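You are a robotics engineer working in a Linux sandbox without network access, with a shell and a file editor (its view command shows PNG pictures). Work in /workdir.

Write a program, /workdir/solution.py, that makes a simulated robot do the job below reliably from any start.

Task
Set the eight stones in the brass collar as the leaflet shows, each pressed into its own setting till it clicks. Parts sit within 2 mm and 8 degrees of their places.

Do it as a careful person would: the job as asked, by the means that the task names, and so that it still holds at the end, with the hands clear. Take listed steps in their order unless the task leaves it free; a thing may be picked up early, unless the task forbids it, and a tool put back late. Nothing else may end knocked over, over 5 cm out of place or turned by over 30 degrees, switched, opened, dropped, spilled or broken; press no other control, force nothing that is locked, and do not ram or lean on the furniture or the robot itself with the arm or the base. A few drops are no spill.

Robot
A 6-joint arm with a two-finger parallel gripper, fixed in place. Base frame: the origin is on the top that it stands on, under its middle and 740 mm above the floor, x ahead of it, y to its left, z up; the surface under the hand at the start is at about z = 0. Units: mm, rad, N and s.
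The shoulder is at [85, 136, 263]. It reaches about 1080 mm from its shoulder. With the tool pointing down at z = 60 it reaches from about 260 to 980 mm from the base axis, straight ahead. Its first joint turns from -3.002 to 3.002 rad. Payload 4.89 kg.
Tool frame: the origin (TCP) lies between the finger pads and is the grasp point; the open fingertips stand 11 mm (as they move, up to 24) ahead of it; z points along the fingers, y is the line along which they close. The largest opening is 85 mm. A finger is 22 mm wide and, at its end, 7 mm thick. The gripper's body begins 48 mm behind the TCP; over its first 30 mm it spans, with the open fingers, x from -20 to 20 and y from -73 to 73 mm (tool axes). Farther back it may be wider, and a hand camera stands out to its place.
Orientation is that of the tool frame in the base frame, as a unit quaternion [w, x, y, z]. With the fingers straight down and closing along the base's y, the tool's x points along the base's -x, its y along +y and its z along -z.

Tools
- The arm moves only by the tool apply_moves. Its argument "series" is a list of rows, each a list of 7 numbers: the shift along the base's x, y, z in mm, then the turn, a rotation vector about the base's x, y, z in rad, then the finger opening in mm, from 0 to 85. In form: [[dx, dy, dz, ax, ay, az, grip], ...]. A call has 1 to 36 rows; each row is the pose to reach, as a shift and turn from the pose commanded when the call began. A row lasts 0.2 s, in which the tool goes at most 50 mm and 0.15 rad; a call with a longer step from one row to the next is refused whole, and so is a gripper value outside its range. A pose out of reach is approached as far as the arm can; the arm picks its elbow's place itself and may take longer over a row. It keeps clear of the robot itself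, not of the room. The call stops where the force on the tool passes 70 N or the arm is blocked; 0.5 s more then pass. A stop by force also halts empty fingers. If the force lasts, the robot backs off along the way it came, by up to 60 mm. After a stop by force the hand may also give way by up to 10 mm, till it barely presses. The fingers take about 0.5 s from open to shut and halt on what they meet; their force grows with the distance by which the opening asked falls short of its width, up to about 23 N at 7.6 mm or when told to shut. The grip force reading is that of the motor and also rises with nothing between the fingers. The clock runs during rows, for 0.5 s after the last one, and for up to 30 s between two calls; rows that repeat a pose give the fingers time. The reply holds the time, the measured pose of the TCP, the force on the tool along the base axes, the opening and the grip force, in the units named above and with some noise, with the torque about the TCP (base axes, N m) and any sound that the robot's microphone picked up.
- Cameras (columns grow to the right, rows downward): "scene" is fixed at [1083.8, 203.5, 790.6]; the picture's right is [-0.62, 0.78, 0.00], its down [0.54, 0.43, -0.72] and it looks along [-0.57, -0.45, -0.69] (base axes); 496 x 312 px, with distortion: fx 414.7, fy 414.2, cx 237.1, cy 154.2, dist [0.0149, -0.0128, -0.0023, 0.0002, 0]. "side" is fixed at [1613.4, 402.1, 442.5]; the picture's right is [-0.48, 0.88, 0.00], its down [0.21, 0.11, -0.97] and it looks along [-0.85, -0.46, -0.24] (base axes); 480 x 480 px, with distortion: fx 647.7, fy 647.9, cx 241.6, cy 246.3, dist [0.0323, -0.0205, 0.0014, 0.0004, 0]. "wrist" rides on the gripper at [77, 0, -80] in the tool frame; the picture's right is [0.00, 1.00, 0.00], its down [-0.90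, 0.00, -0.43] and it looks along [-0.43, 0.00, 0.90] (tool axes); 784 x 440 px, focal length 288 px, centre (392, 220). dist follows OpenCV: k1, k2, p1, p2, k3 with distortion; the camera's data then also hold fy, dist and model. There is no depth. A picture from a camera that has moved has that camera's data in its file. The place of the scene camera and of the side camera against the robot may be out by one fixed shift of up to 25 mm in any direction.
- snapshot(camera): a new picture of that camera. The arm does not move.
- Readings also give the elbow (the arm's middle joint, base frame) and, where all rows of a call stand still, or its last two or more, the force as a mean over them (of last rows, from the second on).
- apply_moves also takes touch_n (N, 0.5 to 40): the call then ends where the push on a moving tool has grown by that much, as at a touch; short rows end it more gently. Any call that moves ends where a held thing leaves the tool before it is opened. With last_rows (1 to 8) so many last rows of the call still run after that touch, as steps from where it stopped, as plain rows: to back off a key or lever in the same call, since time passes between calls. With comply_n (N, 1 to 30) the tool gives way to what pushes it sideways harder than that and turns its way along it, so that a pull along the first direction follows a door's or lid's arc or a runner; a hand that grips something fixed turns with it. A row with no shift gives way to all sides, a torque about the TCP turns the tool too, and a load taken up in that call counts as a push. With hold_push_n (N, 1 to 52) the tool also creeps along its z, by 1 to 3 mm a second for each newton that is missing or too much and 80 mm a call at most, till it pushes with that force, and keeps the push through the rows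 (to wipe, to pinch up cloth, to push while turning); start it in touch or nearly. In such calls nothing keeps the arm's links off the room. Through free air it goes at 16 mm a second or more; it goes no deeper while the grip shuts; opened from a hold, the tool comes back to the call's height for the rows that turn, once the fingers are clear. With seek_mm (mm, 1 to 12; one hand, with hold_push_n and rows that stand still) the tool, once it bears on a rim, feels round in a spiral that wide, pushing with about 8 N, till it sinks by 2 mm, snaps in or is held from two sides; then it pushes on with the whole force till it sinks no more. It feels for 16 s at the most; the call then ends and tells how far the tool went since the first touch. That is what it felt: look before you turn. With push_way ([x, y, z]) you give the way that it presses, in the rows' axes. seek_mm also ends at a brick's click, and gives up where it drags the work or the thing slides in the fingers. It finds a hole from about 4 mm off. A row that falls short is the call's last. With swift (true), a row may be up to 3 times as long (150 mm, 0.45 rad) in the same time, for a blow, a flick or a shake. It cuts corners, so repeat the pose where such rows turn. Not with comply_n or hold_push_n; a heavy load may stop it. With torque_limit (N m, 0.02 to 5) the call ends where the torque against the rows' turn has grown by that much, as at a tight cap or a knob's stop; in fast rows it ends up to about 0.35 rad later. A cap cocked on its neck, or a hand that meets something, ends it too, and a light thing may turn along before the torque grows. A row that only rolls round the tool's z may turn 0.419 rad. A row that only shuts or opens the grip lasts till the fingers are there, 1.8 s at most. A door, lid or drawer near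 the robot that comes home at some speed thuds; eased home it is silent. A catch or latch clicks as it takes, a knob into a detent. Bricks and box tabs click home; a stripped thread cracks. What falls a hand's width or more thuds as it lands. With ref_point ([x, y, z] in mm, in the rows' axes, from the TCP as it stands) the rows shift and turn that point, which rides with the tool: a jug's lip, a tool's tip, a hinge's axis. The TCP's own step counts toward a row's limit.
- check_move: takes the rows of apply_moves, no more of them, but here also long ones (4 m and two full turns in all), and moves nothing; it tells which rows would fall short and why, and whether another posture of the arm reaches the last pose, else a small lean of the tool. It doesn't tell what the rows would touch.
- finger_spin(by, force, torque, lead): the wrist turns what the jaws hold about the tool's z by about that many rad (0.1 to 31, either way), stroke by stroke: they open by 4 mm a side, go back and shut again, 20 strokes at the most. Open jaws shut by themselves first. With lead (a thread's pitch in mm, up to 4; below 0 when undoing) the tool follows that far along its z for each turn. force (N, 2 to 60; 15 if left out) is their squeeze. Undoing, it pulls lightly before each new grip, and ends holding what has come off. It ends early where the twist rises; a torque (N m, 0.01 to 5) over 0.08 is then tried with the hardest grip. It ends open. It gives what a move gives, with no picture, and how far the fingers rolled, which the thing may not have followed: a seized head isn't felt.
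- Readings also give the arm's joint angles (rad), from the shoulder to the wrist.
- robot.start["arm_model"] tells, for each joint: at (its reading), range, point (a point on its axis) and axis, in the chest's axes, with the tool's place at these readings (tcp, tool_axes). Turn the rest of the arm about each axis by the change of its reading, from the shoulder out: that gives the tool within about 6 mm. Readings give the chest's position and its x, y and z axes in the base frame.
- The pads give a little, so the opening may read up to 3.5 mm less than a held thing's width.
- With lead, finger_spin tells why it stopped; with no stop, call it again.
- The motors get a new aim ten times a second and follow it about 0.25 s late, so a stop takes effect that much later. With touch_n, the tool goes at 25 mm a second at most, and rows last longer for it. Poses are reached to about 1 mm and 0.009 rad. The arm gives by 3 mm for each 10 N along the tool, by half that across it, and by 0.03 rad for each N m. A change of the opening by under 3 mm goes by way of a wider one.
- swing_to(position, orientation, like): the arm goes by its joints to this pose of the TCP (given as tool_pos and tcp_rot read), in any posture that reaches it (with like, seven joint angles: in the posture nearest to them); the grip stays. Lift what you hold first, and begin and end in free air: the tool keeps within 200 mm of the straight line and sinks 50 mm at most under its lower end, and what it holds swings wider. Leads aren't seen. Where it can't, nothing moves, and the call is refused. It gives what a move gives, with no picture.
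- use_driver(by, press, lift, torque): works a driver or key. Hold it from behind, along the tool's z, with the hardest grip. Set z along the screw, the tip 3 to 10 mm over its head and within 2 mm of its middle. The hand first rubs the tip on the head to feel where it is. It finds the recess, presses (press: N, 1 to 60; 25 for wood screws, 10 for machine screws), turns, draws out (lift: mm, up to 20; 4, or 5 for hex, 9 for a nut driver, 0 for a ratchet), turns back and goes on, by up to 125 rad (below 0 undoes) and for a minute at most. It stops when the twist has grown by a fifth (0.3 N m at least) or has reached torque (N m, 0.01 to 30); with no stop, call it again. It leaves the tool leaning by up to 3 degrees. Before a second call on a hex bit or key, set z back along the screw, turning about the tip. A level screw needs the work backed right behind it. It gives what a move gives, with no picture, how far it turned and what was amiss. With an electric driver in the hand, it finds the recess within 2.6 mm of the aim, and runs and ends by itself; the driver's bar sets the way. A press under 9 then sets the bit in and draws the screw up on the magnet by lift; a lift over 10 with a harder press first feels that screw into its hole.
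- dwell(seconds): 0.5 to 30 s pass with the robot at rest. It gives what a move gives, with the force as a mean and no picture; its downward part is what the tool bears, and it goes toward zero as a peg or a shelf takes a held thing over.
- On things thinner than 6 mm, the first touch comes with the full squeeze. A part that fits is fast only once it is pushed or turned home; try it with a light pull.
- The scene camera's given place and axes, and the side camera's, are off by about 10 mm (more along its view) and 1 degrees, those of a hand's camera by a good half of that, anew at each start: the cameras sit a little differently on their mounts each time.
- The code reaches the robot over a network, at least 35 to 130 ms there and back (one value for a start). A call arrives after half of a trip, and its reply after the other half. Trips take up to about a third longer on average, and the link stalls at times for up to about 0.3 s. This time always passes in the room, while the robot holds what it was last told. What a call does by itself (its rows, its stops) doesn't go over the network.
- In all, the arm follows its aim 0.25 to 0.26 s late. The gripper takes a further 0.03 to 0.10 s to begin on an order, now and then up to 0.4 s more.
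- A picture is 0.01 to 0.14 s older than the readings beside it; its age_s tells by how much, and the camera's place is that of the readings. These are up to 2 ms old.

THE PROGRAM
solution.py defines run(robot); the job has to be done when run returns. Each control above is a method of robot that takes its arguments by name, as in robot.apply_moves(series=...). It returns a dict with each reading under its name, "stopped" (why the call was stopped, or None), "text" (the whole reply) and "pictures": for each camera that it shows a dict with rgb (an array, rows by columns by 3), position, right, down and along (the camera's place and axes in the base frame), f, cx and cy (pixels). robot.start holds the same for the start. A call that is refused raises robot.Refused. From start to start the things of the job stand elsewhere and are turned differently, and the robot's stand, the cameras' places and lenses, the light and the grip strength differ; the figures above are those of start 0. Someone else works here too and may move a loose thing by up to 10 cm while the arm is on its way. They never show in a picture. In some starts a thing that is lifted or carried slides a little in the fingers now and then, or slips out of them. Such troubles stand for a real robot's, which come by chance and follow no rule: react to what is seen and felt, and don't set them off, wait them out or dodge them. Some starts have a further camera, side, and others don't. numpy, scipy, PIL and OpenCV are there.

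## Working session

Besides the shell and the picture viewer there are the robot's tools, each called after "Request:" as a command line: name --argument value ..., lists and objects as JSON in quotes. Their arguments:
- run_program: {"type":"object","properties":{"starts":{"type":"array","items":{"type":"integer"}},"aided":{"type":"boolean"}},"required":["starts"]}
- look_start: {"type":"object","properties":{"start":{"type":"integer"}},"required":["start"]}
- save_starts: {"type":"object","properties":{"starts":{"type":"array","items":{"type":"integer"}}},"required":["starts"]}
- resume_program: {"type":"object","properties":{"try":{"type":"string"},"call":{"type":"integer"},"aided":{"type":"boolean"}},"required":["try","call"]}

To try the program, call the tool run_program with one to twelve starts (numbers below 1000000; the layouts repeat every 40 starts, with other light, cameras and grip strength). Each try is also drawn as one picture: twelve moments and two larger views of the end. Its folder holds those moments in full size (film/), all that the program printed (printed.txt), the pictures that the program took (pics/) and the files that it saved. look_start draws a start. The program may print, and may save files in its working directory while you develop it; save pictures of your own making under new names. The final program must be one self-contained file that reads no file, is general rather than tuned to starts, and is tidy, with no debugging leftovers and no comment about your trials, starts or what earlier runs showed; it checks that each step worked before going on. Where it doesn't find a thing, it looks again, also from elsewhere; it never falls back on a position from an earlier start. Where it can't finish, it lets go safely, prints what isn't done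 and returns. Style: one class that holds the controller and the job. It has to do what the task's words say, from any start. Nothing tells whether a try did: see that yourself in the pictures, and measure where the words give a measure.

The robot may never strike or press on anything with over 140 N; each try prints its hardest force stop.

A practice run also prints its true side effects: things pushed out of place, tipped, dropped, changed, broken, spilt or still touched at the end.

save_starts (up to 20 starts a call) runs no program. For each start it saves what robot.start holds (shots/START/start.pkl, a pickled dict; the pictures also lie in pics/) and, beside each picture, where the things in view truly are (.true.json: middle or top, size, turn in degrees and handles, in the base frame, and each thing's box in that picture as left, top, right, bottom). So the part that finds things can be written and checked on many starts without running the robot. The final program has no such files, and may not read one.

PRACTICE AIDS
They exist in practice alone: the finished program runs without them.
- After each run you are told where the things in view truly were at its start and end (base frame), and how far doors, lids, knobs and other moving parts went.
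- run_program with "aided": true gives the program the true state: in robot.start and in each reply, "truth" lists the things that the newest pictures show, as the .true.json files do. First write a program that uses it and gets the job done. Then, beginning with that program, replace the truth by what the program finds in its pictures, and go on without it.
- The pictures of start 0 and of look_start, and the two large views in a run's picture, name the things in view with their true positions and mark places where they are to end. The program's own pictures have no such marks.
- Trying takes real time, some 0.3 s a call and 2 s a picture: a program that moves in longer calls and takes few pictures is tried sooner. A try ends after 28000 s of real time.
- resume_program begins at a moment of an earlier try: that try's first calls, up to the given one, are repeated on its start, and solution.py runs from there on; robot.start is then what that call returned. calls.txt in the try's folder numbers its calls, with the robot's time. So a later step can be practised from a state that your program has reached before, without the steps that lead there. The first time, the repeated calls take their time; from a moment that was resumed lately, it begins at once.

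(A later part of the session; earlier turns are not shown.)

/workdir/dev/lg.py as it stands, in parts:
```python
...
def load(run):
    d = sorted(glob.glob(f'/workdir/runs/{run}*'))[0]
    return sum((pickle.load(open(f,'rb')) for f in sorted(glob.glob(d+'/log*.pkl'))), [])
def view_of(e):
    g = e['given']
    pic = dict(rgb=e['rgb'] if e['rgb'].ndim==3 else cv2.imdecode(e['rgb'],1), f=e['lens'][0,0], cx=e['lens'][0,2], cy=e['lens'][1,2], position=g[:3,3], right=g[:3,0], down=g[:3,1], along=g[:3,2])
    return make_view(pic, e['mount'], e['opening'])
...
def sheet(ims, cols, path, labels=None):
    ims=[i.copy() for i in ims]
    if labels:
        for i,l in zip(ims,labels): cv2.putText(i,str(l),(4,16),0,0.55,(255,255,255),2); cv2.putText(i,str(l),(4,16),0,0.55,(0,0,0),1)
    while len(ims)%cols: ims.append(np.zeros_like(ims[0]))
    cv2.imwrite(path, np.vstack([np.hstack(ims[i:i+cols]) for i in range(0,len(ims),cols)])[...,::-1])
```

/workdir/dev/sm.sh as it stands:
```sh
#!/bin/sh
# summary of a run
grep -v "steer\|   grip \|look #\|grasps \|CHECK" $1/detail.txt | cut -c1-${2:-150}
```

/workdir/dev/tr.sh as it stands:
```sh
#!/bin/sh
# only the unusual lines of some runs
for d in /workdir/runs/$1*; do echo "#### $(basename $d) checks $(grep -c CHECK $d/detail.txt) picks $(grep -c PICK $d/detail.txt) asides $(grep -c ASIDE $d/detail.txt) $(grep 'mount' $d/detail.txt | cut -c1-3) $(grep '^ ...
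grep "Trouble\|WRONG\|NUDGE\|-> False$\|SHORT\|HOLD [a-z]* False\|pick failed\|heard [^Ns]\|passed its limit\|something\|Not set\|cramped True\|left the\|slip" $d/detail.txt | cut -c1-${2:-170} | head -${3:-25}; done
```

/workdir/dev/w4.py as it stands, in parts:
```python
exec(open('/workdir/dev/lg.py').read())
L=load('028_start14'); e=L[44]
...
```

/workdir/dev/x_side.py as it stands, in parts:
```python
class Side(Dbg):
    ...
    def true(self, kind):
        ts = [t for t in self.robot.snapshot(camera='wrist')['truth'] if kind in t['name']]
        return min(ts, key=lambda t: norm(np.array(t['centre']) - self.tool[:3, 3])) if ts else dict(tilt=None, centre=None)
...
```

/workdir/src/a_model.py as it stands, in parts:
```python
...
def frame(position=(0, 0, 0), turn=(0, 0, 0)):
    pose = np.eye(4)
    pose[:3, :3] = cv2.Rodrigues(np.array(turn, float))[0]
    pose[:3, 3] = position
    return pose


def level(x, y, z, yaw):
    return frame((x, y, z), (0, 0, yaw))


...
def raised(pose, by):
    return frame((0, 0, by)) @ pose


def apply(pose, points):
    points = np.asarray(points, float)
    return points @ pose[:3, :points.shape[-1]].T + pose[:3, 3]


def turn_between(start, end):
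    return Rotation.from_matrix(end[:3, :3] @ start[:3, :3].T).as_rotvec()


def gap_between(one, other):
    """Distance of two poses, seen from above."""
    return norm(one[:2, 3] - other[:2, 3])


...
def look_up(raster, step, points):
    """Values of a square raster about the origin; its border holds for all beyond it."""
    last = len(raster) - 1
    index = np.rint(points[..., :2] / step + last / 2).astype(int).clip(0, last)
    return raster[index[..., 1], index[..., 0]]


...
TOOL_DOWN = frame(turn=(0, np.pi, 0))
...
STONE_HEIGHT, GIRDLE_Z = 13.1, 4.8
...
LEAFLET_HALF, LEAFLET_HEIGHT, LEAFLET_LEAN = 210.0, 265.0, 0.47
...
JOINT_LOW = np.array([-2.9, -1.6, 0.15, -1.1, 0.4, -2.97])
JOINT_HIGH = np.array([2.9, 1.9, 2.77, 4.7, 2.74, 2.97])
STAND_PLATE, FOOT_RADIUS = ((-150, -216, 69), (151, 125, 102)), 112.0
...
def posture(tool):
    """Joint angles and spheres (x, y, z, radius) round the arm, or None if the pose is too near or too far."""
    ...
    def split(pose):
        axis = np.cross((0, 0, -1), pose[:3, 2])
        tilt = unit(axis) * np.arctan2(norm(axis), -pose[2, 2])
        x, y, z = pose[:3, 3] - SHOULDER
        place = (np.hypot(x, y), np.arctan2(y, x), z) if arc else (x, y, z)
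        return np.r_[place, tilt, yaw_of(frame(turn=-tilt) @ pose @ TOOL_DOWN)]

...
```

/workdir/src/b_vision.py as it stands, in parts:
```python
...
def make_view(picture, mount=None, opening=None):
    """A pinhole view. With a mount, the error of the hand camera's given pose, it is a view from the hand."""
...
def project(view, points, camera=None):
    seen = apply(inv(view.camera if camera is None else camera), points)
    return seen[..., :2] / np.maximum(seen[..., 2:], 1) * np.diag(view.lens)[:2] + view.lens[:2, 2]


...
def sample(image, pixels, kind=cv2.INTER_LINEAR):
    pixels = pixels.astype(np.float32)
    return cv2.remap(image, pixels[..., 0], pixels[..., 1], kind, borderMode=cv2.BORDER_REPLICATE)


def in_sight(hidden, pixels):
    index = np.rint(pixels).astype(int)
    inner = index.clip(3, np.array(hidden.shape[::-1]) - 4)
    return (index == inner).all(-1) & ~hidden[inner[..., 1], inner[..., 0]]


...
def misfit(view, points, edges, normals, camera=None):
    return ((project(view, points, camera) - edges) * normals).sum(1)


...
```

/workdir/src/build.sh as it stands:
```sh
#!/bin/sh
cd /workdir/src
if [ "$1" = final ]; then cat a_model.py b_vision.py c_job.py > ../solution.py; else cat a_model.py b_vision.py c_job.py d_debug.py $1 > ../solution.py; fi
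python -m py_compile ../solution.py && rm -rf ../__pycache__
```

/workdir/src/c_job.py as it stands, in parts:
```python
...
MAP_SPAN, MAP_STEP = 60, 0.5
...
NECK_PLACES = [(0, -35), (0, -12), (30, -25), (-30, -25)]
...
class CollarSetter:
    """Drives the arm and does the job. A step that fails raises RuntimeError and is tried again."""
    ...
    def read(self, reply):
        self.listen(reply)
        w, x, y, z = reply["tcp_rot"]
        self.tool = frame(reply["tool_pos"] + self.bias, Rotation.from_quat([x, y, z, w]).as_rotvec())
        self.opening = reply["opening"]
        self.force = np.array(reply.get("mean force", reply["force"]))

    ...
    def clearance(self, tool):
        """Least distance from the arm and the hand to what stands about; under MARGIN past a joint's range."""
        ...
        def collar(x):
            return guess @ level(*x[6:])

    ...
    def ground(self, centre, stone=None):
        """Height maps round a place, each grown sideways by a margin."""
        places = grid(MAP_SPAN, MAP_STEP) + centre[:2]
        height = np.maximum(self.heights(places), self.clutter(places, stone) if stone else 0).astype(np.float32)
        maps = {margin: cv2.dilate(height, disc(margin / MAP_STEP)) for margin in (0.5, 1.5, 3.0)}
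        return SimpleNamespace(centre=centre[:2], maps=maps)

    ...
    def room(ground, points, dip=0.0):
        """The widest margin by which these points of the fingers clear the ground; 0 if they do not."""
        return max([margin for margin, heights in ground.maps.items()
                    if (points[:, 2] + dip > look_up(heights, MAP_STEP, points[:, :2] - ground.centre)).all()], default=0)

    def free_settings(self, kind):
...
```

```bash
cd /workdir && sh dev/tr.sh 029 190 14
```

```text
#### 029_start14 checks 3 picks 12 asides 4 10  ] 215.0 [
   t=79.5 heard None stop stopped in row 1: the held thing left the tool; the commande z 67.3 F [0.0, -0.6, 0.0] op 17.9
Trouble: stopped in row 1: the held thing left the tool
      HOLD coral False moved [ 0.18 -0.03 -0.  ] turn -0.4 q 0.29
#### 029_start21 checks 0 picks 9 asides 1 10  ] 215.0 [
#### 029_start22 checks 0 picks 9 asides 1 10  ] 215.0 [
#### 029_start23 checks 0 picks 8 asides 0 10  ] 215.0 [
#### 029_start24 checks 0 picks 8 asides 0 10  ] 215.0 [
      refit amber n=2 [448.2 -31.1 -1.0 yaw 23.4 tilt 60.7] q 0.00 (free z -10.8 tilt 61 q 0.00) | err [-29.2   5.2  -4.8] tilt 0 WRONG
#### 029_start25 checks 0 picks 9 asides 1 10  ] 215.0 [
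#### 029_start26 checks 0 picks 9 asides 1 10  ] 215.0 [
   SHORT t: 327.8 tool_pos: [253.4, -123.9, 80.7] tcp_rot: [-0.091, 0.741, 0.662, 0.069] force: [0.6, -0.6, 0.6] torque: [-0.02, 0.0, -0.02] opening: 85.1 grip_force: 0.1 joint angles: [-1.2
Trouble: the arm fell short of its aim
#### 029_start27 checks 0 picks 10 asides 2 10  ] 215.0 [
#### 029_start32 checks 15 picks 16 asides 3 10  ] 215.0 [
   t=129.8 heard None stop stopped in row 5: the held thing left the tool; the commande z 67.2 F [0.1, -0.5, -0.4] op 11.9
Trouble: stopped in row 5: the held thing left the tool
   t=242.6 heard None stop stopped in row 1: the held thing left the tool; the commande z 58.0 F [-1.4, 0.3, 0.3] op 12.6
Trouble: stopped in row 1: the held thing left the tool
   t=300.2 heard None stop stopped in row 10: the held thing left the tool; the command z 66.2 F [0.0, 0.7, 0.3] op 8.9
Trouble: stopped in row 10: the held thing left the tool
   t=384.3 heard None stop stopped in row 11: the held thing left the tool; the command z 65.6 F [-0.4, -0.5, 1.3] op 8.6
Trouble: stopped in row 11: the held thing left the tool
   t=435.6 heard None stop stopped in row 8: the held thing left the tool; the commande z 66.8 F [0.4, 0.9, 1.0] op 3.9
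Trouble: stopped in row 8: the held thing left the tool
#### 029_start33 checks 1 picks 9 asides 1 10  ] 215.0 [
Trouble: the amber stone is no longer where it was
#### 029_start34 checks 0 picks 10 asides 1 10  ] 215.0 [
   t=238.0 heard None stop stopped in row 3: the held thing left the tool; the commande z 67.0 F [0.3, -0.1, 0.1] op 8.1
Trouble: stopped in row 3: the held thing left the tool
#### 029_start35 checks 0 picks 9 asides 1 10  ] 215.0 [
```

```bash
cd /workdir && grep -B6 -A8 SHORT runs/029_start26/detail.txt | cut -c1-520; sh dev/sm.sh runs/029_start32 170 | sed -n 1,200p | grep -v "MEASURE\|WAY\|collar \[" | head -120
```

```text
        steer off [0.17 0.1  1.11] aim [-0.   -0.56 -0.5 ] F [-1.  -0.6  0.3]
   t=318.3 heard snap stop  z 45.5 F [0.5, -0.8, 1.2] op 17.7
        steer off [ 0.27  0.2  -0.09] aim [-0.   -0.56 -1.5 ] F [ 0.5 -0.8  1.2]
        grip 27.6 -> 27.6 z 45.4 F [-0.28 -0.04  3.5 ]
== t=320.8 jade clicks 7
    look #38 t=323.9 look_at/inspect tool [ 232.82 -148.95  107.31]
   SHORT t: 327.8 tool_pos: [253.4, -123.9, 80.7] tcp_rot: [-0.091, 0.741, 0.662, 0.069] force: [0.6, -0.6, 0.6] torque: [-0.02, 0.0, -0.02] opening: 85.1 grip_force: 0.1 joint angles: [-1.262, -0.12, 0.0, 2.773, 2.431, 1.518, 0.415] elbow: [49.9, 49.0, 685.7] out of reach, approached as far as the arm can: row 15 (row 15: the arm would meet the robot's body; short by 3.0 mm and 0.122 rad) joints allow a t [232.8 -148.9 107.3 yaw 0.3 tilt 165.7]
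Trouble: the arm fell short of its aim
== t=328.6 jade clicks 7
    look #39 t=331.4 look_at/<genexpr> tool [ 320.62 -132.95  304.45]
    look #40 t=334.7 look_at/<genexpr> tool [ 579.62 -396.57  305.7 ]
    look #41 t=338.4 look_at/inspect tool [ 239.48 -204.36   95.89]
    look #42 t=341.6 look_at/look_aslant tool [ 308.58 -136.22   72.07]
      MEASURE jade tilt 1 q 0.76 0.1s
      WAY [4.] [tilt 1 z 4.5 q [0.97 0.72]] [tilt 179 z 1.2 q []]
leaflet [-22.2 -451.6 0.1 yaw -97.6 tilt 0.0] 215.0 [-48.0 -170.0 0.0 yaw -7.5 tilt 0.0] [('turquoise', [321.0, -611.0], 0.68), ('lapis', [114.0, -890.0], 0.5), ('amber',
== t=39.2 turquoise clicks 0
      refit turquoise n=2 [322.0 -609.4 0.0 yaw 72.3 tilt 0.0] q 1.00 (free z 0.3 tilt 0 q 1.00) | err [ 0.   0.6 -0.5] tilt 0
      refit turquoise n=3 [322.0 -609.4 0.0 yaw 72.5 tilt 0.0] q 0.99 (free z 0.2 tilt 0 q 1.00) | err [ 0.   0.6 -0.5] tilt 0
   t=48.7 PICK cost 0.0 ready True cramped False lean 0 tilt 0
   t=57.9 held [ 0.33  0.   27.94] op 30.2 width 29.6
      HOLD turquoise True moved [ 0.12 -0.07 -0.  ] turn 0.3 q 0.76
   t=68.8 heard snap stop  z 44.8 F [0.3, -1.6, -0.6] op 30.2
== t=71.2 amber clicks 1
      refit amber n=2 [312.0 -413.5 0.0 yaw 24.0 tilt 0.0] q 0.86 (free z 0.2 tilt 1 q 0.86) | err [ 1.   0.5 -0.5] tilt 0
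      refit amber n=3 [312.0 -413.5 0.0 yaw 23.4 tilt 0.0] q 0.84 (free z 0.2 tilt 0 q 0.86) | err [ 1.   0.5 -0.5] tilt 0
   t=81.6 PICK cost 2.0 ready True cramped False lean 0 tilt 0
   t=90.5 held [ 3.85 -0.   27.78] op 21.6 width 21.7
      HOLD amber True moved [ 0.13 -0.01 -0.  ] turn -0.1 q 0.55
   t=112.1 heard snap stop  z 53.6 F [-0.3, 0.0, 2.1] op 0.0
   t=113.2 PRESS amber -> True
== t=113.2 coral clicks 2
      refit coral n=2 [302.2 -546.8 0.0 yaw -2.1 tilt 0.0] q 0.86 (free z 0.6 tilt 0 q 0.83) | err [ 0.2  0.2 -0.5] tilt 0
      refit coral n=3 [302.2 -546.7 0.0 yaw -2.1 tilt 0.0] q 0.87 (free z 0.6 tilt 1 q 0.84) | err [ 0.2  0.3 -0.5] tilt 0
   t=119.9 PICK cost 0.1 ready True cramped False lean 0 tilt 0
   t=127.6 held [-0.13  0.   28.41] op 24.3 width 23.6
   t=129.8 heard None stop stopped in row 5: the held thing left the tool; the commande z 67.2 F [0.1, -0.5, -0.4] op 11.9
Trouble: stopped in row 5: the held thing left the tool
== t=130.5 coral clicks 2
      refit coral n=2 [360.7 -613.6 13.3 yaw 174.8 tilt 179.0] q 0.92 (free z 0.1 tilt 179 q 0.92) | err [ 0.6  0.4 -0.2] tilt 180
      refit coral n=3 [360.7 -613.6 13.1 yaw 174.8 tilt 178.9] q 0.82 (free z 0.0 tilt 179 q 0.82) | err [ 0.6  0.3 -0.3] tilt 180
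   t=143.2 PICK cost 62.2 ready False cramped False lean 34 tilt 179
   t=150.9 held [ 0.43  0.   16.72] op 28.0 width 27.3
   t=150.9 ASIDE
   t=158.6 heard None stop stopped in row 6: the force on the tool changed by as much a z 41.3 F [0.2, -0.8, 0.6] op 28.0
      aside lean 57
== t=161.1 coral clicks 2
      refit coral n=2 [110.4 -505.6 31.7 yaw -20.9 tilt 89.0] q 0.80 (free z 19.9 tilt 89 q 0.80) | err [0.7 0.5 0.8] tilt 90
      refit coral n=3 [110.4 -505.4 31.5 yaw -20.9 tilt 88.7] q 0.72 (free z 19.7 tilt 89 q 0.72) | err [0.7 0.6 0.7] tilt 90
   t=174.6 PICK cost 19.2 ready False cramped False lean 34 tilt 89
   t=182.1 held [-4.07  0.   23.62] op 27.5 width 27.3
   t=182.1 ASIDE
   t=189.4 heard None stop stopped in row 6: the force on the tool changed by as much a z 42.0 F [1.2, -1.1, 0.8] op 27.5
      aside lean 54
== t=191.8 coral clicks 2
      refit coral n=2 [112.4 -499.7 19.2 yaw 8.3 tilt 0.0] q 0.82 (free z 19.3 tilt 3 q 0.84) | err [ 0.4  0.3 -0.3] tilt 0
      refit coral n=3 [112.3 -499.5 19.2 yaw 8.4 tilt 0.0] q 0.88 (free z 19.7 tilt 3 q 0.82) | err [ 0.3  0.5 -0.3] tilt 0
   t=200.6 PICK cost 0.1 ready True cramped False lean 0 tilt 0
   t=208.3 held [-0.1 -0.  28.6] op 24.0 width 23.6
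      HOLD coral True moved [-0.19 -0.02 -0.  ] turn -0.7 q 0.76
   t=219.0 heard snap stop  z 45.1 F [-0.3, 1.3, 0.1] op 24.0
== t=221.5 coral clicks 3
      refit coral n=2 [180.9 -367.9 0.0 yaw 27.0 tilt 0.0] q 0.89 (free z 0.9 tilt 1 q 0.89) | err [-0.1  0.1 -0.5] tilt 0
      refit coral n=3 [180.9 -367.8 0.0 yaw 27.1 tilt 0.0] q 0.89 (free z 0.7 tilt 0 q 0.89) | err [-0.1  0.2 -0.5] tilt 0
   t=230.8 PICK cost 1.9 ready True cramped False lean 0 tilt 0
   t=241.5 held [-0.13  0.   27.77] op 13.3 width 23.6
   t=242.6 heard None stop stopped in row 1: the held thing left the tool; the commande z 58.0 F [-1.4, 0.3, 0.3] op 12.6
Trouble: stopped in row 1: the held thing left the tool
== t=243.3 coral clicks 3
      refit coral n=2 [180.6 -368.3 0.0 yaw 27.1 tilt 0.0] q 0.90 (free z 0.7 tilt 0 q 0.89) | err [ 0.6 -0.3 -0.5] tilt 0
      refit coral n=3 [180.6 -368.3 0.0 yaw 27.1 tilt 0.0] q 0.90 (free z 0.7 tilt 0 q 0.90) | err [ 0.6 -0.3 -0.5] tilt 0
   t=251.0 PICK cost 1.9 ready True cramped False lean 0 tilt 0
   t=261.2 held [-0.26 -0.   27.86] op 24.1 width 23.6
      HOLD coral True moved [-0.27 -0.06 -0.  ] turn -0.3 q 0.63
   t=280.9 heard snap stop  z 53.3 F [-0.6, 1.2, 1.9] op 0.0
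   t=282.1 PRESS coral -> True
== t=282.1 lapis clicks 4
      refit lapis n=2 [297.9 -284.9 0.0 yaw 81.2 tilt 0.0] q 0.86 (free z 0.5 tilt 1 q 0.84) | err [-0.1  0.1 -0.5] tilt 0
      refit lapis n=3 [297.8 -284.9 0.0 yaw 81.2 tilt 0.0] q 0.86 (free z 0.7 tilt 1 q 0.84) | err [-0.2  0.1 -0.5] tilt 0
   t=289.6 PICK cost 0.2 ready True cramped False lean 0 tilt 0
   t=296.9 held [-0.37  0.   27.85] op 20.0 width 19.5
   t=300.2 heard None stop stopped in row 10: the held thing left the tool; the command z 66.2 F [0.0, 0.7, 0.3] op 8.9
Trouble: stopped in row 10: the held thing left the tool
== t=300.9 lapis clicks 4
      refit lapis n=2 [113.8 -892.0 0.0 yaw 5.1 tilt 0.0] q 0.81 (free z 0.7 tilt 0 q 0.80) | err [-0.2 -0.  -0.5] tilt 0
      refit lapis n=3 [114.0 -892.0 0.0 yaw 5.0 tilt 0.0] q 0.81 (free z 0.7 tilt 1 q 0.80) | err [-0.   0.  -0.5] tilt 0
   t=310.9 PICK cost 0.2 ready True cramped False lean 0 tilt 0
   t=317.1 held [ 0.75  0.   27.9 ] op 19.9 width 19.5
      HOLD lapis True moved [0.03 0.16 0.  ] turn -0.4 q 0.88
   t=327.3 heard snap stop  z 44.9 F [0.1, -0.8, -0.6] op 19.9
== t=329.7 lapis clicks 5
      refit lapis n=2 [247.5 -377.4 0.0 yaw -2.0 tilt 0.0] q 0.87 (free z 0.6 tilt 2 q 0.83) | err [ 0.5  0.6 -0.5] tilt 0
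      refit lapis n=3 [247.5 -377.5 0.0 yaw -1.9 tilt 0.0] q 0.81 (free z 0.7 tilt 1 q 0.83) | err [ 0.5  0.5 -0.5] tilt 0
   t=348.8 PICK cost 14.0 ready False cramped False lean 0 tilt 0
   t=357.0 held [ 0.03  0.   28.4 ] op 25.3 width 25.2
   t=357.0 ASIDE
   t=362.4 heard None stop stopped in row 6: the force on the tool changed by as much a z 47.4 F [0.4, -0.2, 0.3] op 25.3
      aside lean 0
== t=364.9 lapis clicks 5
      refit lapis n=2 [112.9 -500.0 19.2 yaw 28.3 tilt 0.0] q 0.86 (free z 19.4 tilt 4 q 0.89) | err [-0.1  0.  -0.3] tilt 0
      refit lapis n=3 [113.0 -500.0 19.2 yaw 28.1 tilt 0.0] q 0.82 (free z 20.4 tilt 2 q 0.87) | err [-0.  -0.  -0.3] tilt 0
   t=372.5 PICK cost 0.2 ready True cramped False lean 0 tilt 0
   t=380.7 held [-0.85  0.   27.81] op 20.0 width 19.5
   t=384.3 heard None stop stopped in row 11: the held thing left the tool; the command z 65.6 F [-0.4, -0.5, 1.3] op 8.6
Trouble: stopped in row 11: the held thing left the tool
== t=385.0 lapis clicks 5
      refit lapis n=2 [127.1 -480.3 19.2 yaw -8.8 tilt 0.0] q 0.81 (free z 20.8 tilt 1 q 0.90) | err [ 0.1 -0.3 -0.3] tilt 0
      refit lapis n=3 [127.2 -480.2 19.2 yaw -8.9 tilt 0.0] q 0.82 (free z 20.8 tilt 0 q 0.89) | err [ 0.2 -0.2 -0.3] tilt 0
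   t=393.7 PICK cost 0.2 ready True cramped False lean 0 tilt 0
   t=401.6 held [-0.1   0.   27.76] op 19.7 width 19.5
      HOLD lapis True moved [ 0.04  0.19 -0.  ] turn 0.1 q 0.72
   t=412.0 heard snap stop  z 44.9 F [-0.1, -1.7, -0.3] op 19.7
== t=414.9 jade clicks 6
      refit jade n=2 [311.4 -478.5 0.0 yaw -10.8 tilt 0.0] q 0.96 (free z 0.6 tilt 1 q 0.94) | err [ 0.4  0.5 -0.5] tilt 0
      refit jade n=3 [311.4 -478.5 0.0 yaw -17.3 tilt 0.0] q 0.96 (free z 0.8 tilt 0 q 0.94) | err [ 0.4  0.5 -0.5] tilt 0
   t=424.2 PICK cost 0.1 ready True cramped False lean 0 tilt 0
   t=432.7 held [ 0.17  0.   28.26] op 17.6 width 17.6
   t=435.6 heard None stop stopped in row 8: the held thing left the tool; the commande z 66.8 F [0.4, 0.9, 1.0] op 3.9
Trouble: stopped in row 8: the held thing left the tool
== t=436.4 jade clicks 6
      refit jade n=2 [123.0 -642.8 -0.0 yaw 0.7 tilt 0.0] q 0.96 (free z -0.3 tilt 1 q 0.96) | err [ 0.   0.2 -0.5] tilt 0
      refit jade n=3 [123.0 -642.8 -0.0 yaw 0.3 tilt 0.0] q 0.92 (free z -0.3 tilt 1 q 0.92) | err [ 0.   0.2 -0.5] tilt 0
   t=447.9 PICK cost 0.1 ready True cramped False lean 0 tilt 0
   t=455.9 held [ 0.45  0.   28.52] op 18.0 width 17.6
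      HOLD jade True moved [-0.13 -0.09  0.  ] turn -0.1 q 0.80
   t=466.0 heard snap stop  z 44.8 F [0.5, -0.1, -0.1] op 18.0
== t=468.5 jade clicks 7
      refit jade n=2 [286.2 -492.4 0.0 yaw 2.4 tilt 0.0] q 0.99 (free z 0.2 tilt 2 q 1.00) | err [ 0.2  0.6 -0.5] tilt 0
      refit jade n=3 [286.1 -492.4 0.0 yaw 5.8 tilt 0.0] q 0.89 (free z 0.3 tilt 2 q 0.87) | err [ 0.1  0.6 -0.5] tilt 0
   t=486.6 PICK cost 1.8 ready True cramped False lean 0 tilt 0
   t=496.3 held [-3.8   0.   28.22] op 17.8 width 17.6
      HOLD jade True moved [ 1.04 -0.1   0.  ] turn -0.2 q 0.75
   t=505.1 heard snap stop  z 47.4 F [1.1, -3.3, -0.9] op 17.6
All eight stones are set.
END t 511.2 clicks 8 looks 78
```

```bash
cd /workdir && ls runs/*/probe.pkl; cat > dev/w5.py <<'EOF'
exec(open('/workdir/dev/lg.py').read())
import re
out=pickle.load(open(glob.glob('runs/*/probe.pkl')[0],'rb'))
me=SimpleNamespace(board=None)
rows=[]
for tool,n,text in out:
    m=re.search(r'would fall short: row ([\d, ]+)',text)
    bad=[int(x) for x in m.group(1).replace(',',' ').split()] if m else []
    if bad and min(bad)<n-1: continue
    c=min(CollarSetter.clearance(me,tool),CollarSetter.clearance(me,raised(tool,30)))
    q,l=posture(tool); q2,l2=posture(raised(tool,30))
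    col=min((norm(np.c_[L[:4,:2]-(60,0),np.maximum(L[:4,2]-263,0)],axis=1)).min() for L in (l,l2))
    rows.append((c,max(q[2],q2[2]),col,bool(bad),'body' in text,*q,*tool[:3,3]))
R=np.array(rows); np.set_printoptions(suppress=True,precision=2,linewidth=200)
print(len(R)); ok=R[:,0]>=8
print('clear by model',ok.sum(),'bad',R[ok,3].sum())
print(R[ok&(R[:,3]>0)][:40])
for lo in np.arange(2.5,2.9,0.03):
    s=(R[:,1]>=lo)&(R[:,1]<lo+0.03); print(round(lo,2),s.sum(),R[s,3].sum(), (s&ok).sum(), R[s&ok,3].sum())
T=frame((253.4,-123.9,80.7),Rotation.from_quat([0.741,0.662,0.069,-0.091]).as_rotvec())
q,l=posture(T); print(q,l[:4],CollarSetter.clearance(me,T), norm(np.c_[l[:4,:2]-(60,0),np.maximum(l[:4,2]-263,0)],axis=1))
for lo in np.arange(100,200,10):
    s=(R[:,2]>=lo)&(R[:,2]<lo+10); print(round(lo,2),s.sum(),R[s,3].sum(), (s&ok).sum(), R[s&ok,3].sum())
EOF
python dev/w5.py
```

```text
runs/020_start45/probe.pkl
2156
clear by model 1763 bad 28.0
[[  13.65    2.74  166.12    1.      1.     -1.41   -0.37    2.74    1.76    1.29   -2.76  268.92  -35.33  130.  ]
 [   9.16    2.69  186.88    1.      1.      0.12   -0.08    2.69    1.98    2.18   -0.67  189.29   11.2   130.  ]
 [   8.66    2.45  279.77    1.      1.     -1.85   -0.01    2.45    1.9     1.48    0.15  150.97 -246.54  130.  ]
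 [  11.57    2.44  270.9     1.      1.     -1.91    0.06    2.44    2.46    1.54   -2.47   75.45 -379.33  130.  ]
 [   9.08    2.76  157.21    1.      1.     -1.92   -0.31    2.76    1.86    1.1    -2.56  261.44 -158.97  130.  ]
 [  18.81    2.72  176.19    1.      1.     -1.31   -0.42    2.72    1.99    1.55    0.05  230.48 -102.34  130.  ]
 [  17.27    2.69  185.44    1.      1.     -1.2    -0.33    2.69    1.77    1.6    -0.05  208.58  -35.3   130.  ]
 [  19.45    2.42  276.92    1.      1.     -1.88    0.06    2.42    2.4     1.52   -2.57   92.26 -374.8   130.  ]
 [  14.65    2.74  168.07    1.      1.     -1.09   -0.05    2.74    2.1     1.46    0.17  249.91  -13.67   80.  ]
 [  11.2     2.73  169.3     1.      1.     -1.96    0.02    2.73    2.73    1.55   -2.48   94.25 -284.83   80.  ]
 [  14.22    2.7   183.89    1.      1.     -2.02   -0.26    2.7     2.23    1.26   -2.16  163.5  -266.73  130.  ]
 [  21.09    2.4   293.39    1.      1.     -1.88    0.07    2.4     2.13    1.88    2.42   28.34 -298.57  130.  ]
 [   9.54    2.71  177.51    1.      1.     -1.89    0.39    2.71    3.33    1.08    2.03  193.97 -384.45   80.  ]
 [   8.53    2.58  218.87    1.      1.     -1.87    0.39    2.58    2.99    1.54   -1.09   97.31 -358.9    30.  ]
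 [  12.16    2.75  147.92    1.      1.     -0.63    0.99    2.71    4.11    2.25   -2.17  302.58 -199.31   30.  ]
 [  11.64    2.75  146.52    1.      1.     -1.42    1.01    2.71    4.28    2.     -2.56  146.87 -339.08   30.  ]
 [  10.22    2.46  256.76    1.      1.     -1.92    0.32    2.46    2.85    1.9     1.35  -22.93 -383.01   80.  ]
 [   8.57    2.1   386.93    1.      1.     -1.9     0.4     2.1     2.12    1.69    2.86   27.94 -416.35   80.  ]
 [  12.99    2.45  263.54    1.      1.     -1.91    0.23    2.45    2.63    1.48   -2.06   87.61 -391.83   80.  ]
 [  15.53    2.43  282.79    1.      1.     -1.88    0.12    2.43    2.11    2.12   -0.83  -14.64 -259.98  130.  ]
 [   9.52    2.71  158.39    1.      1.      0.74    1.01    2.67    3.9     2.48   -1.85  311.18  151.65   30.  ]
 [   8.16    2.67  194.01    1.      1.     -1.87    0.33    2.67    2.9     1.41    1.02  145.7  -308.56   30.  ]
 [   9.9     2.48  256.2     1.      1.     -1.89    0.03    2.48    2.52    1.54   -1.23   85.61 -373.72  130.  ]
 [  13.43    2.45  271.74    1.      1.     -1.88   -0.01    2.45    2.24    1.64   -0.31   83.38 -317.74  130.  ]
 [  12.91    2.45  271.76    1.      1.     -1.91    0.37    2.45    2.31    1.46    0.19  126.96 -289.37   30.  ]
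 [   9.31    2.76  143.3     1.      1.     -0.93    0.99    2.73    4.46    2.09   -2.65  287.26 -278.     80.  ]
 [  15.27    2.73  156.32    1.      1.     -0.95    0.95    2.7     4.26    2.31   -2.38  233.87 -293.51   80.  ]
 [  10.38    2.61  202.35    1.      1.     -1.08    0.88    2.58    3.59    2.5    -1.73  160.3  -314.19   30.  ]]
2.5 89 17.0 67 0.0
2.53 98 12.0 82 0.0
2.56 96 6.0 91 1.0
2.59 105 13.0 89 1.0
2.62 101 20.0 74 0.0
2.65 94 10.0 82 1.0
2.68 94 12.0 81 3.0
2.71 117 23.0 92 6.0
2.74 109 18.0 90 5.0
2.77 90 67.0 0 0.0
2.8 9 9.0 0 0.0
2.83 2 2.0 0 0.0
2.86 0 0.0 0 0.0
2.89 0 0.0 0 0.0
[-1.26 -0.12  2.77  2.43  1.52  0.42] [[ 211.77  -34.65  350.68   48.  ]
 [  86.18 -131.12  338.51   48.  ]
 [ 157.62 -108.28  338.51   48.  ]
 [ 243.34  -80.86  338.51   48.  ]] 7.212625046750169 [178.67 153.56 164.18 214.14]
100 0 0.0 0 0.0
110 1 1.0 0 0.0
120 1 1.0 0 0.0
130 7 7.0 0 0.0
140 69 63.0 3 3.0
150 78 19.0 44 3.0
160 87 13.0 69 3.0
170 100 15.0 80 2.0
180 76 11.0 67 3.0
190 92 10.0 78 1.0
```

```bash
cd /workdir && sed -i 's/JOINT_HIGH = np.array(\[2.9, 1.9, 2.77,/JOINT_HIGH = np.array([2.9, 1.9, 2.755,/' src/a_model.py && awk 'length>120 {print FILENAME": "FNR": "length": "$0}' src/a_model.py src/b_vision.py src/c_job.py; cat > dev/w6.py <<'EOF'
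exec(open('/workdir/dev/lg.py').read())
ims=[];labs=[]
for d in sorted(glob.glob('runs/029_*'))+sorted(glob.glob('runs/028_*'))[:8]:
    L=load(d[5:]); lf=L[-1]['leaflet']
    u,z=np.meshgrid(np.arange(210,-210,-1.1),np.arange(265,0,-1.0))
    pts=apply(lf,np.dstack([u,-z*np.tan(LEAFLET_LEAN),z]))
    best=None
    for e in L[:14]:
        v=view_of(e); px=project(v,pts); ok=in_sight(v.hand,px)&(apply(inv(v.camera),pts)[...,2]>10)
        s=ok.mean()*np.sqrt(cv2.contourArea(px[[0,0,-1,-1],[0,-1,-1,0]].astype(np.float32)))**0.3
        if best is None or s>best[0]: best=(s,sample(v.rgb,px)*ok[...,None])
    ims.append(best[1].clip(0,255).astype(np.uint8)); labs.append(d[9:])
sheet(ims,4,'dev/o.png',labs)
EOF
python dev/w6.py
```

```text
src/a_model.py: 127: 123:     return SimpleNamespace(pose=level(0, 0, GIRDLE_Z, yaw) @ frame(((near + far) / 2, y.min() + width / 2, 0)) @ TOOL_DOWN,
src/a_model.py: 274: 121:     return [np.array([(x, side * y, z) for wide, inner, outer, z in part for x in (wide, -wide) for y in (inner, outer)])
src/c_job.py: 232: 124:             return np.concatenate([misfit(view, apply(collar(x), points), edges, normals, view.given @ frame(x[:3], x[3:6]))
src/c_job.py: 432: 122:                     if (points[:, 2] + dip > look_up(heights, MAP_STEP, points[:, :2] - ground.centre)).all()], default=0)
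src/c_job.py: 461: 123:             failed = sum(gap_between(moved, bad) < 12 and norm(turn_between(moved, bad)) < 0.35 for bad in self.bad_grasps)
src/c_job.py: 608: 121:             options.append((20 * taken + 10 * awkward + abs(turn - 0.5) + np.hypot(x, y - NECK_PLACES[0][1]) / 20, tool))
```

View /workdir/dev/o.png

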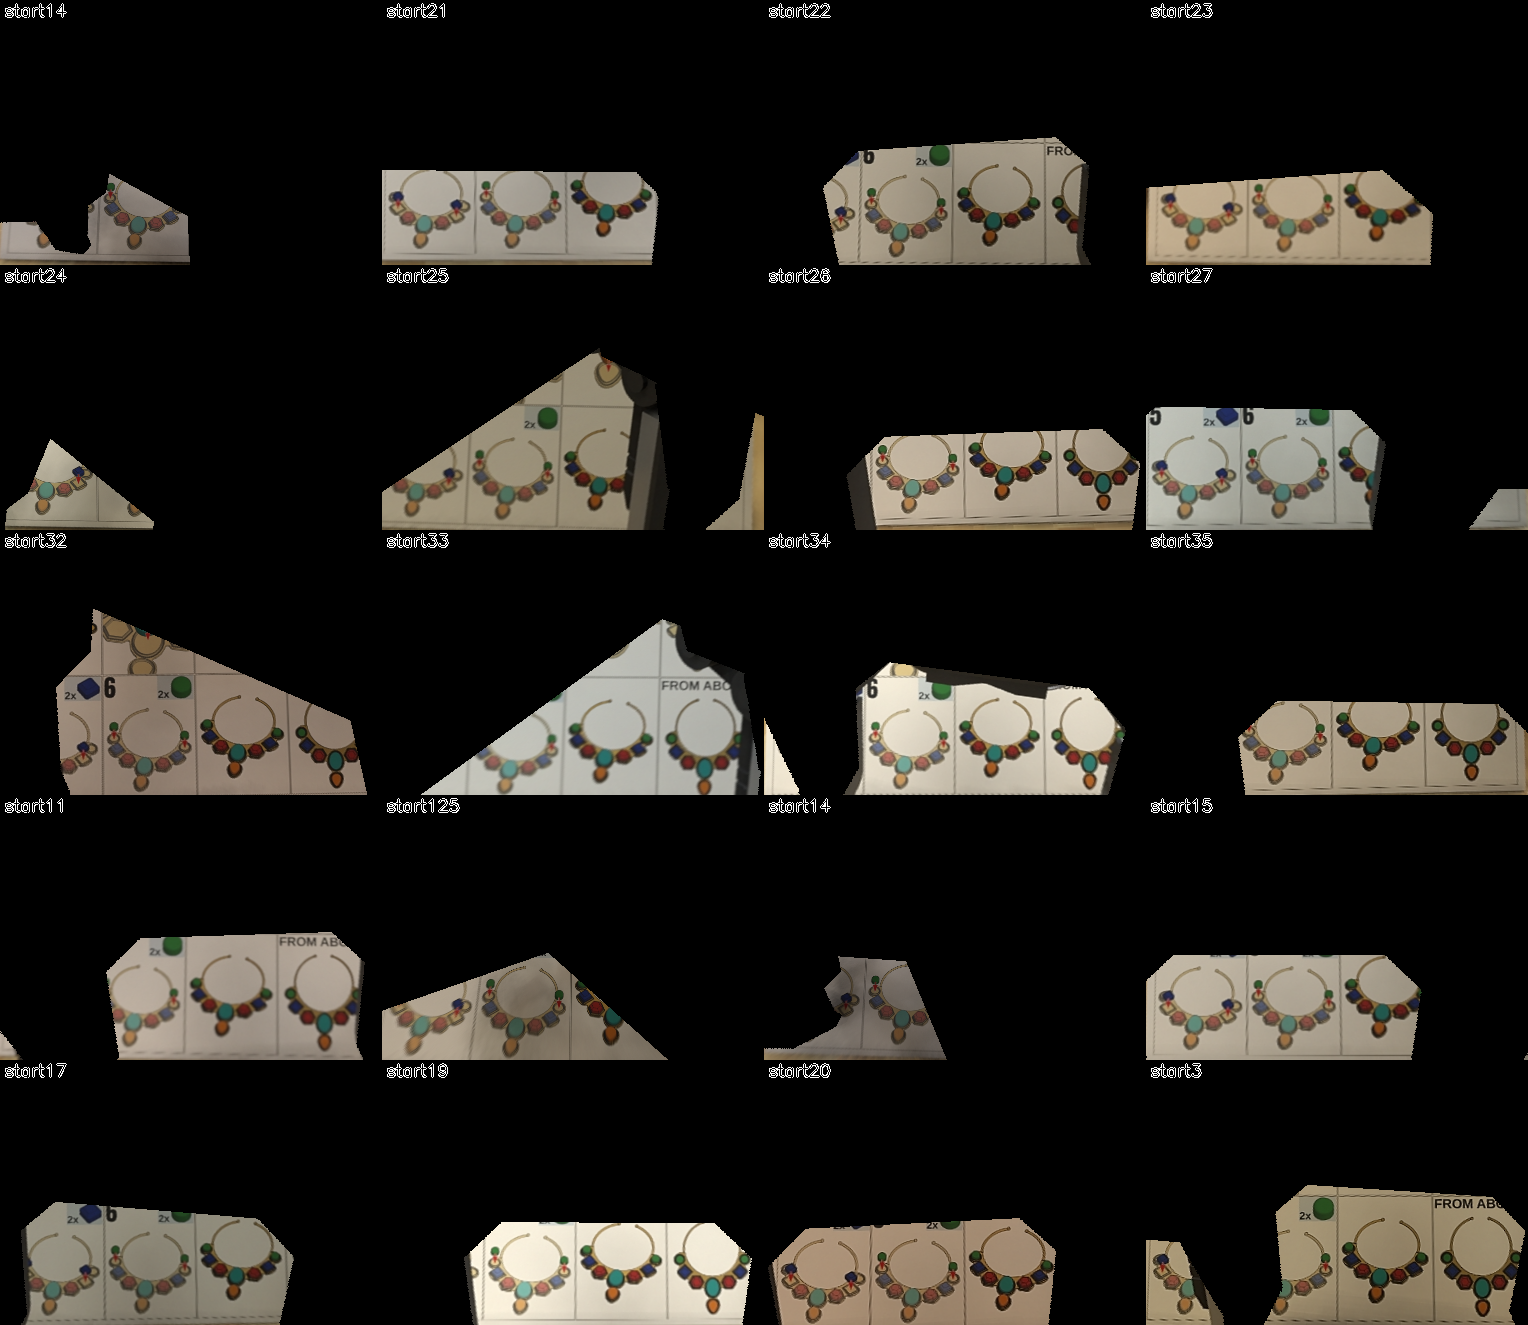

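```bash
cd /workdir && cat > dev/w7.py <<'EOF'
exec(open('/workdir/dev/lg.py').read())
import json
ims=[];labs=[]
for k in range(40):
    s=pickle.load(open(f'shots/{k}/start.pkl','rb')); t=None
    for f in glob.glob(f'shots/{k}/pics/*.true.json'):
        d=json.load(open(f)); d=d if isinstance(d,list) else d.get('things',d)
        for x in d:
            if x['name']=='leaflet': t=x
    if t is None: continue
    turn=[v for kk,v in t.items() if 'turn' in kk or 'yaw' in kk][0]
    lf=level(*t['centre'][:2],0,np.radians(turn)+np.pi)@frame((0,92,0))
    u,z=np.meshgrid(np.arange(240,-240,-1.3),np.arange(295,90,-1.1))
    pts=apply(lf,np.dstack([u,-z*np.tan(LEAFLET_LEAN),z])); best=None
    for n,p in s['pictures'].items():
        v=make_view(p); px=project(v,pts); ok=in_sight(v.hand,px)&(apply(inv(v.camera),pts)[...,2]>10)
        if apply(inv(lf),v.camera[:3,3])[1]<0: continue
        sc=ok.mean()**3*np.sqrt(cv2.contourArea(px[[0,0,-1,-1],[0,-1,-1,0]].astype(np.float32)))
        if ok.mean()>0.7 and (best is None or sc>best[0]): best=(sc,sample(v.rgb,px,cv2.INTER_CUBIC)*ok[...,None])
    if best: ims.append(best[1].clip(0,255).astype(np.uint8)); labs.append(k)
sheet(ims,4,'dev/o.png',labs); print(len(ims))
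EOF
python dev/w7.py
```

```text
19
```

View /workdir/dev/o.png

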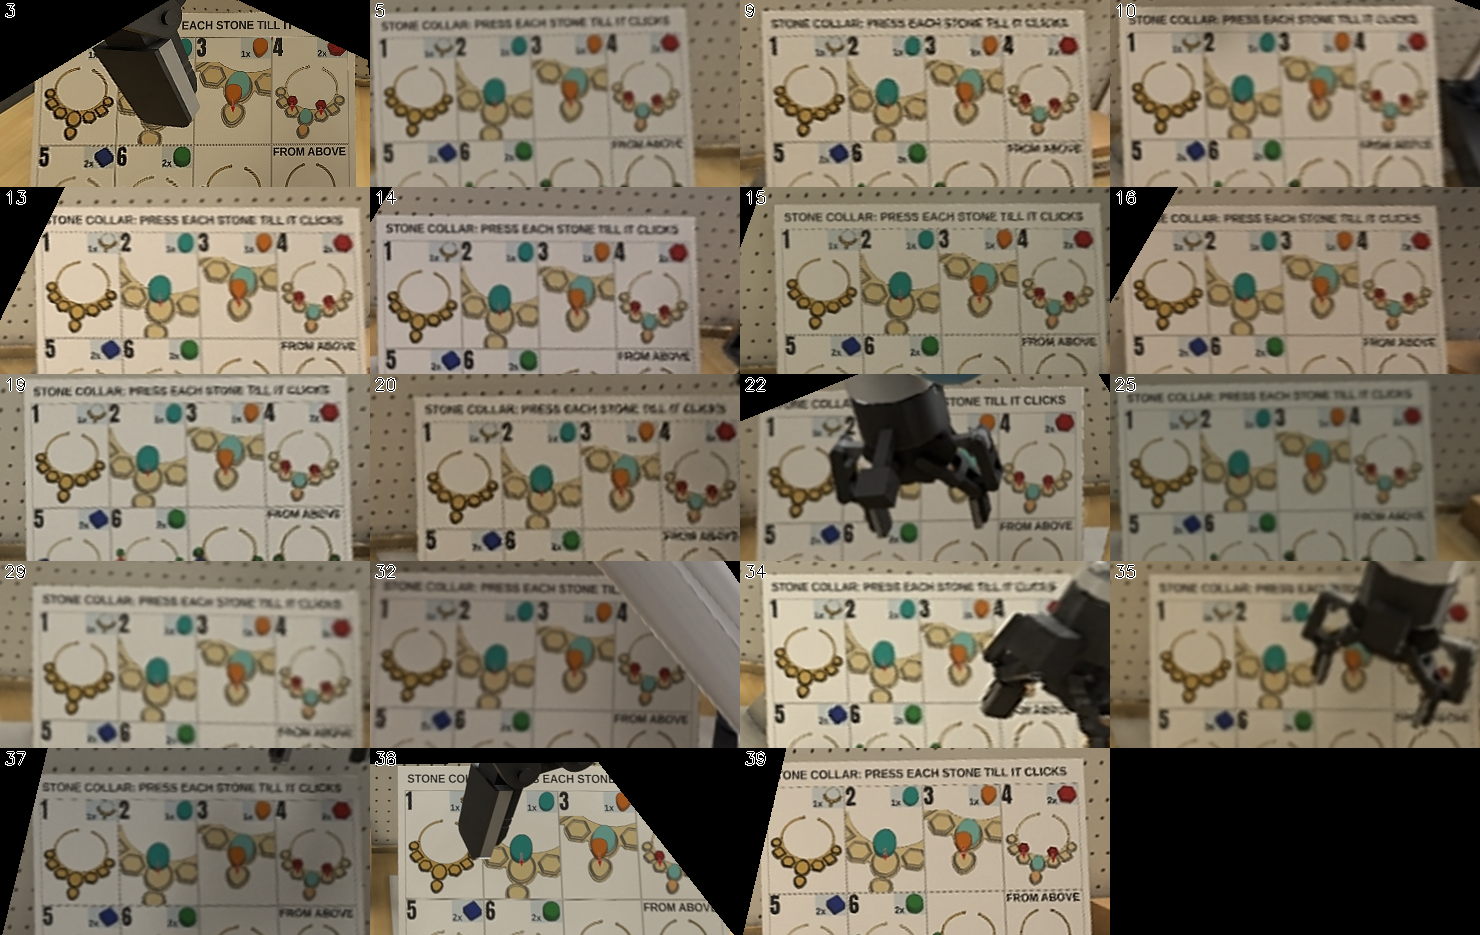

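```bash
cd /workdir && python - <<'EOF'
a=open('src/a_model.py').read(); c=open('src/c_job.py').read()
def rep(s,old,new):
    assert s.count(old)==1,(old,s.count(old)); return s.replace(old,new)
a=rep(a,'''    return SimpleNamespace(pose=level(0, 0, GIRDLE_Z, yaw) @ frame(((near + far) / 2, y.min() + width / 2, 0)) @ TOOL_DOWN,
                           width=width, depth=np.ptp(x), skew=abs(far - near) / width,
''','''    pose = level(0, 0, GIRDLE_Z, yaw) @ frame(((near + far) / 2, y.min() + width / 2, 0)) @ TOOL_DOWN
    return SimpleNamespace(pose=pose, width=width, depth=np.ptp(x), skew=abs(far - near) / width,
''')
a=rep(a,'''    return [np.array([(x, side * y, z) for wide, inner, outer, z in part for x in (wide, -wide) for y in (inner, outer)])
''','''    return [np.array([(x, side * y, z) for wide, *across, z in part for x in (wide, -wide) for y in across])
''')
c=rep(c,'''            return np.concatenate([misfit(view, apply(collar(x), points), edges, normals, view.given @ frame(x[:3], x[3:6]))
''','''            mount = frame(x[:3], x[3:6])
            return np.concatenate([misfit(view, apply(collar(x), points), edges, normals, view.given @ mount)
''')
c=rep(c,'''        return max([margin for margin, heights in ground.maps.items()
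                    if (points[:, 2] + dip > look_up(heights, MAP_STEP, points[:, :2] - ground.centre)).all()], default=0)
''','''        places = points[:, :2] - ground.centre
        return max([margin for margin, heights in ground.maps.items()
                    if (points[:, 2] + dip > look_up(heights, MAP_STEP, places)).all()], default=0)
''')
c=rep(c,'''            failed = sum(gap_between(moved, bad) < 12 and norm(turn_between(moved, bad)) < 0.35 for bad in self.bad_grasps)
''','''            failed = sum(gap_between(moved, bad) < 12 and norm(turn_between(moved, bad)) < 0.35
                         for bad in self.bad_grasps)
''')
c=rep(c,'''            options.append((20 * taken + 10 * awkward + abs(turn - 0.5) + np.hypot(x, y - NECK_PLACES[0][1]) / 20, tool))
''','''            off_centre = norm(np.subtract((x, y), NECK_PLACES[0]))
            options.append((20 * taken + 10 * awkward + abs(turn - 0.5) + off_centre / 20, tool))
''')
open('src/a_model.py','w').write(a); open('src/c_job.py','w').write(c)
EOF
awk 'length>120 {print FILENAME": "FNR": "length}' src/a_model.py src/b_vision.py src/c_job.py; sh src/build.sh
```

```text
(no output)
```

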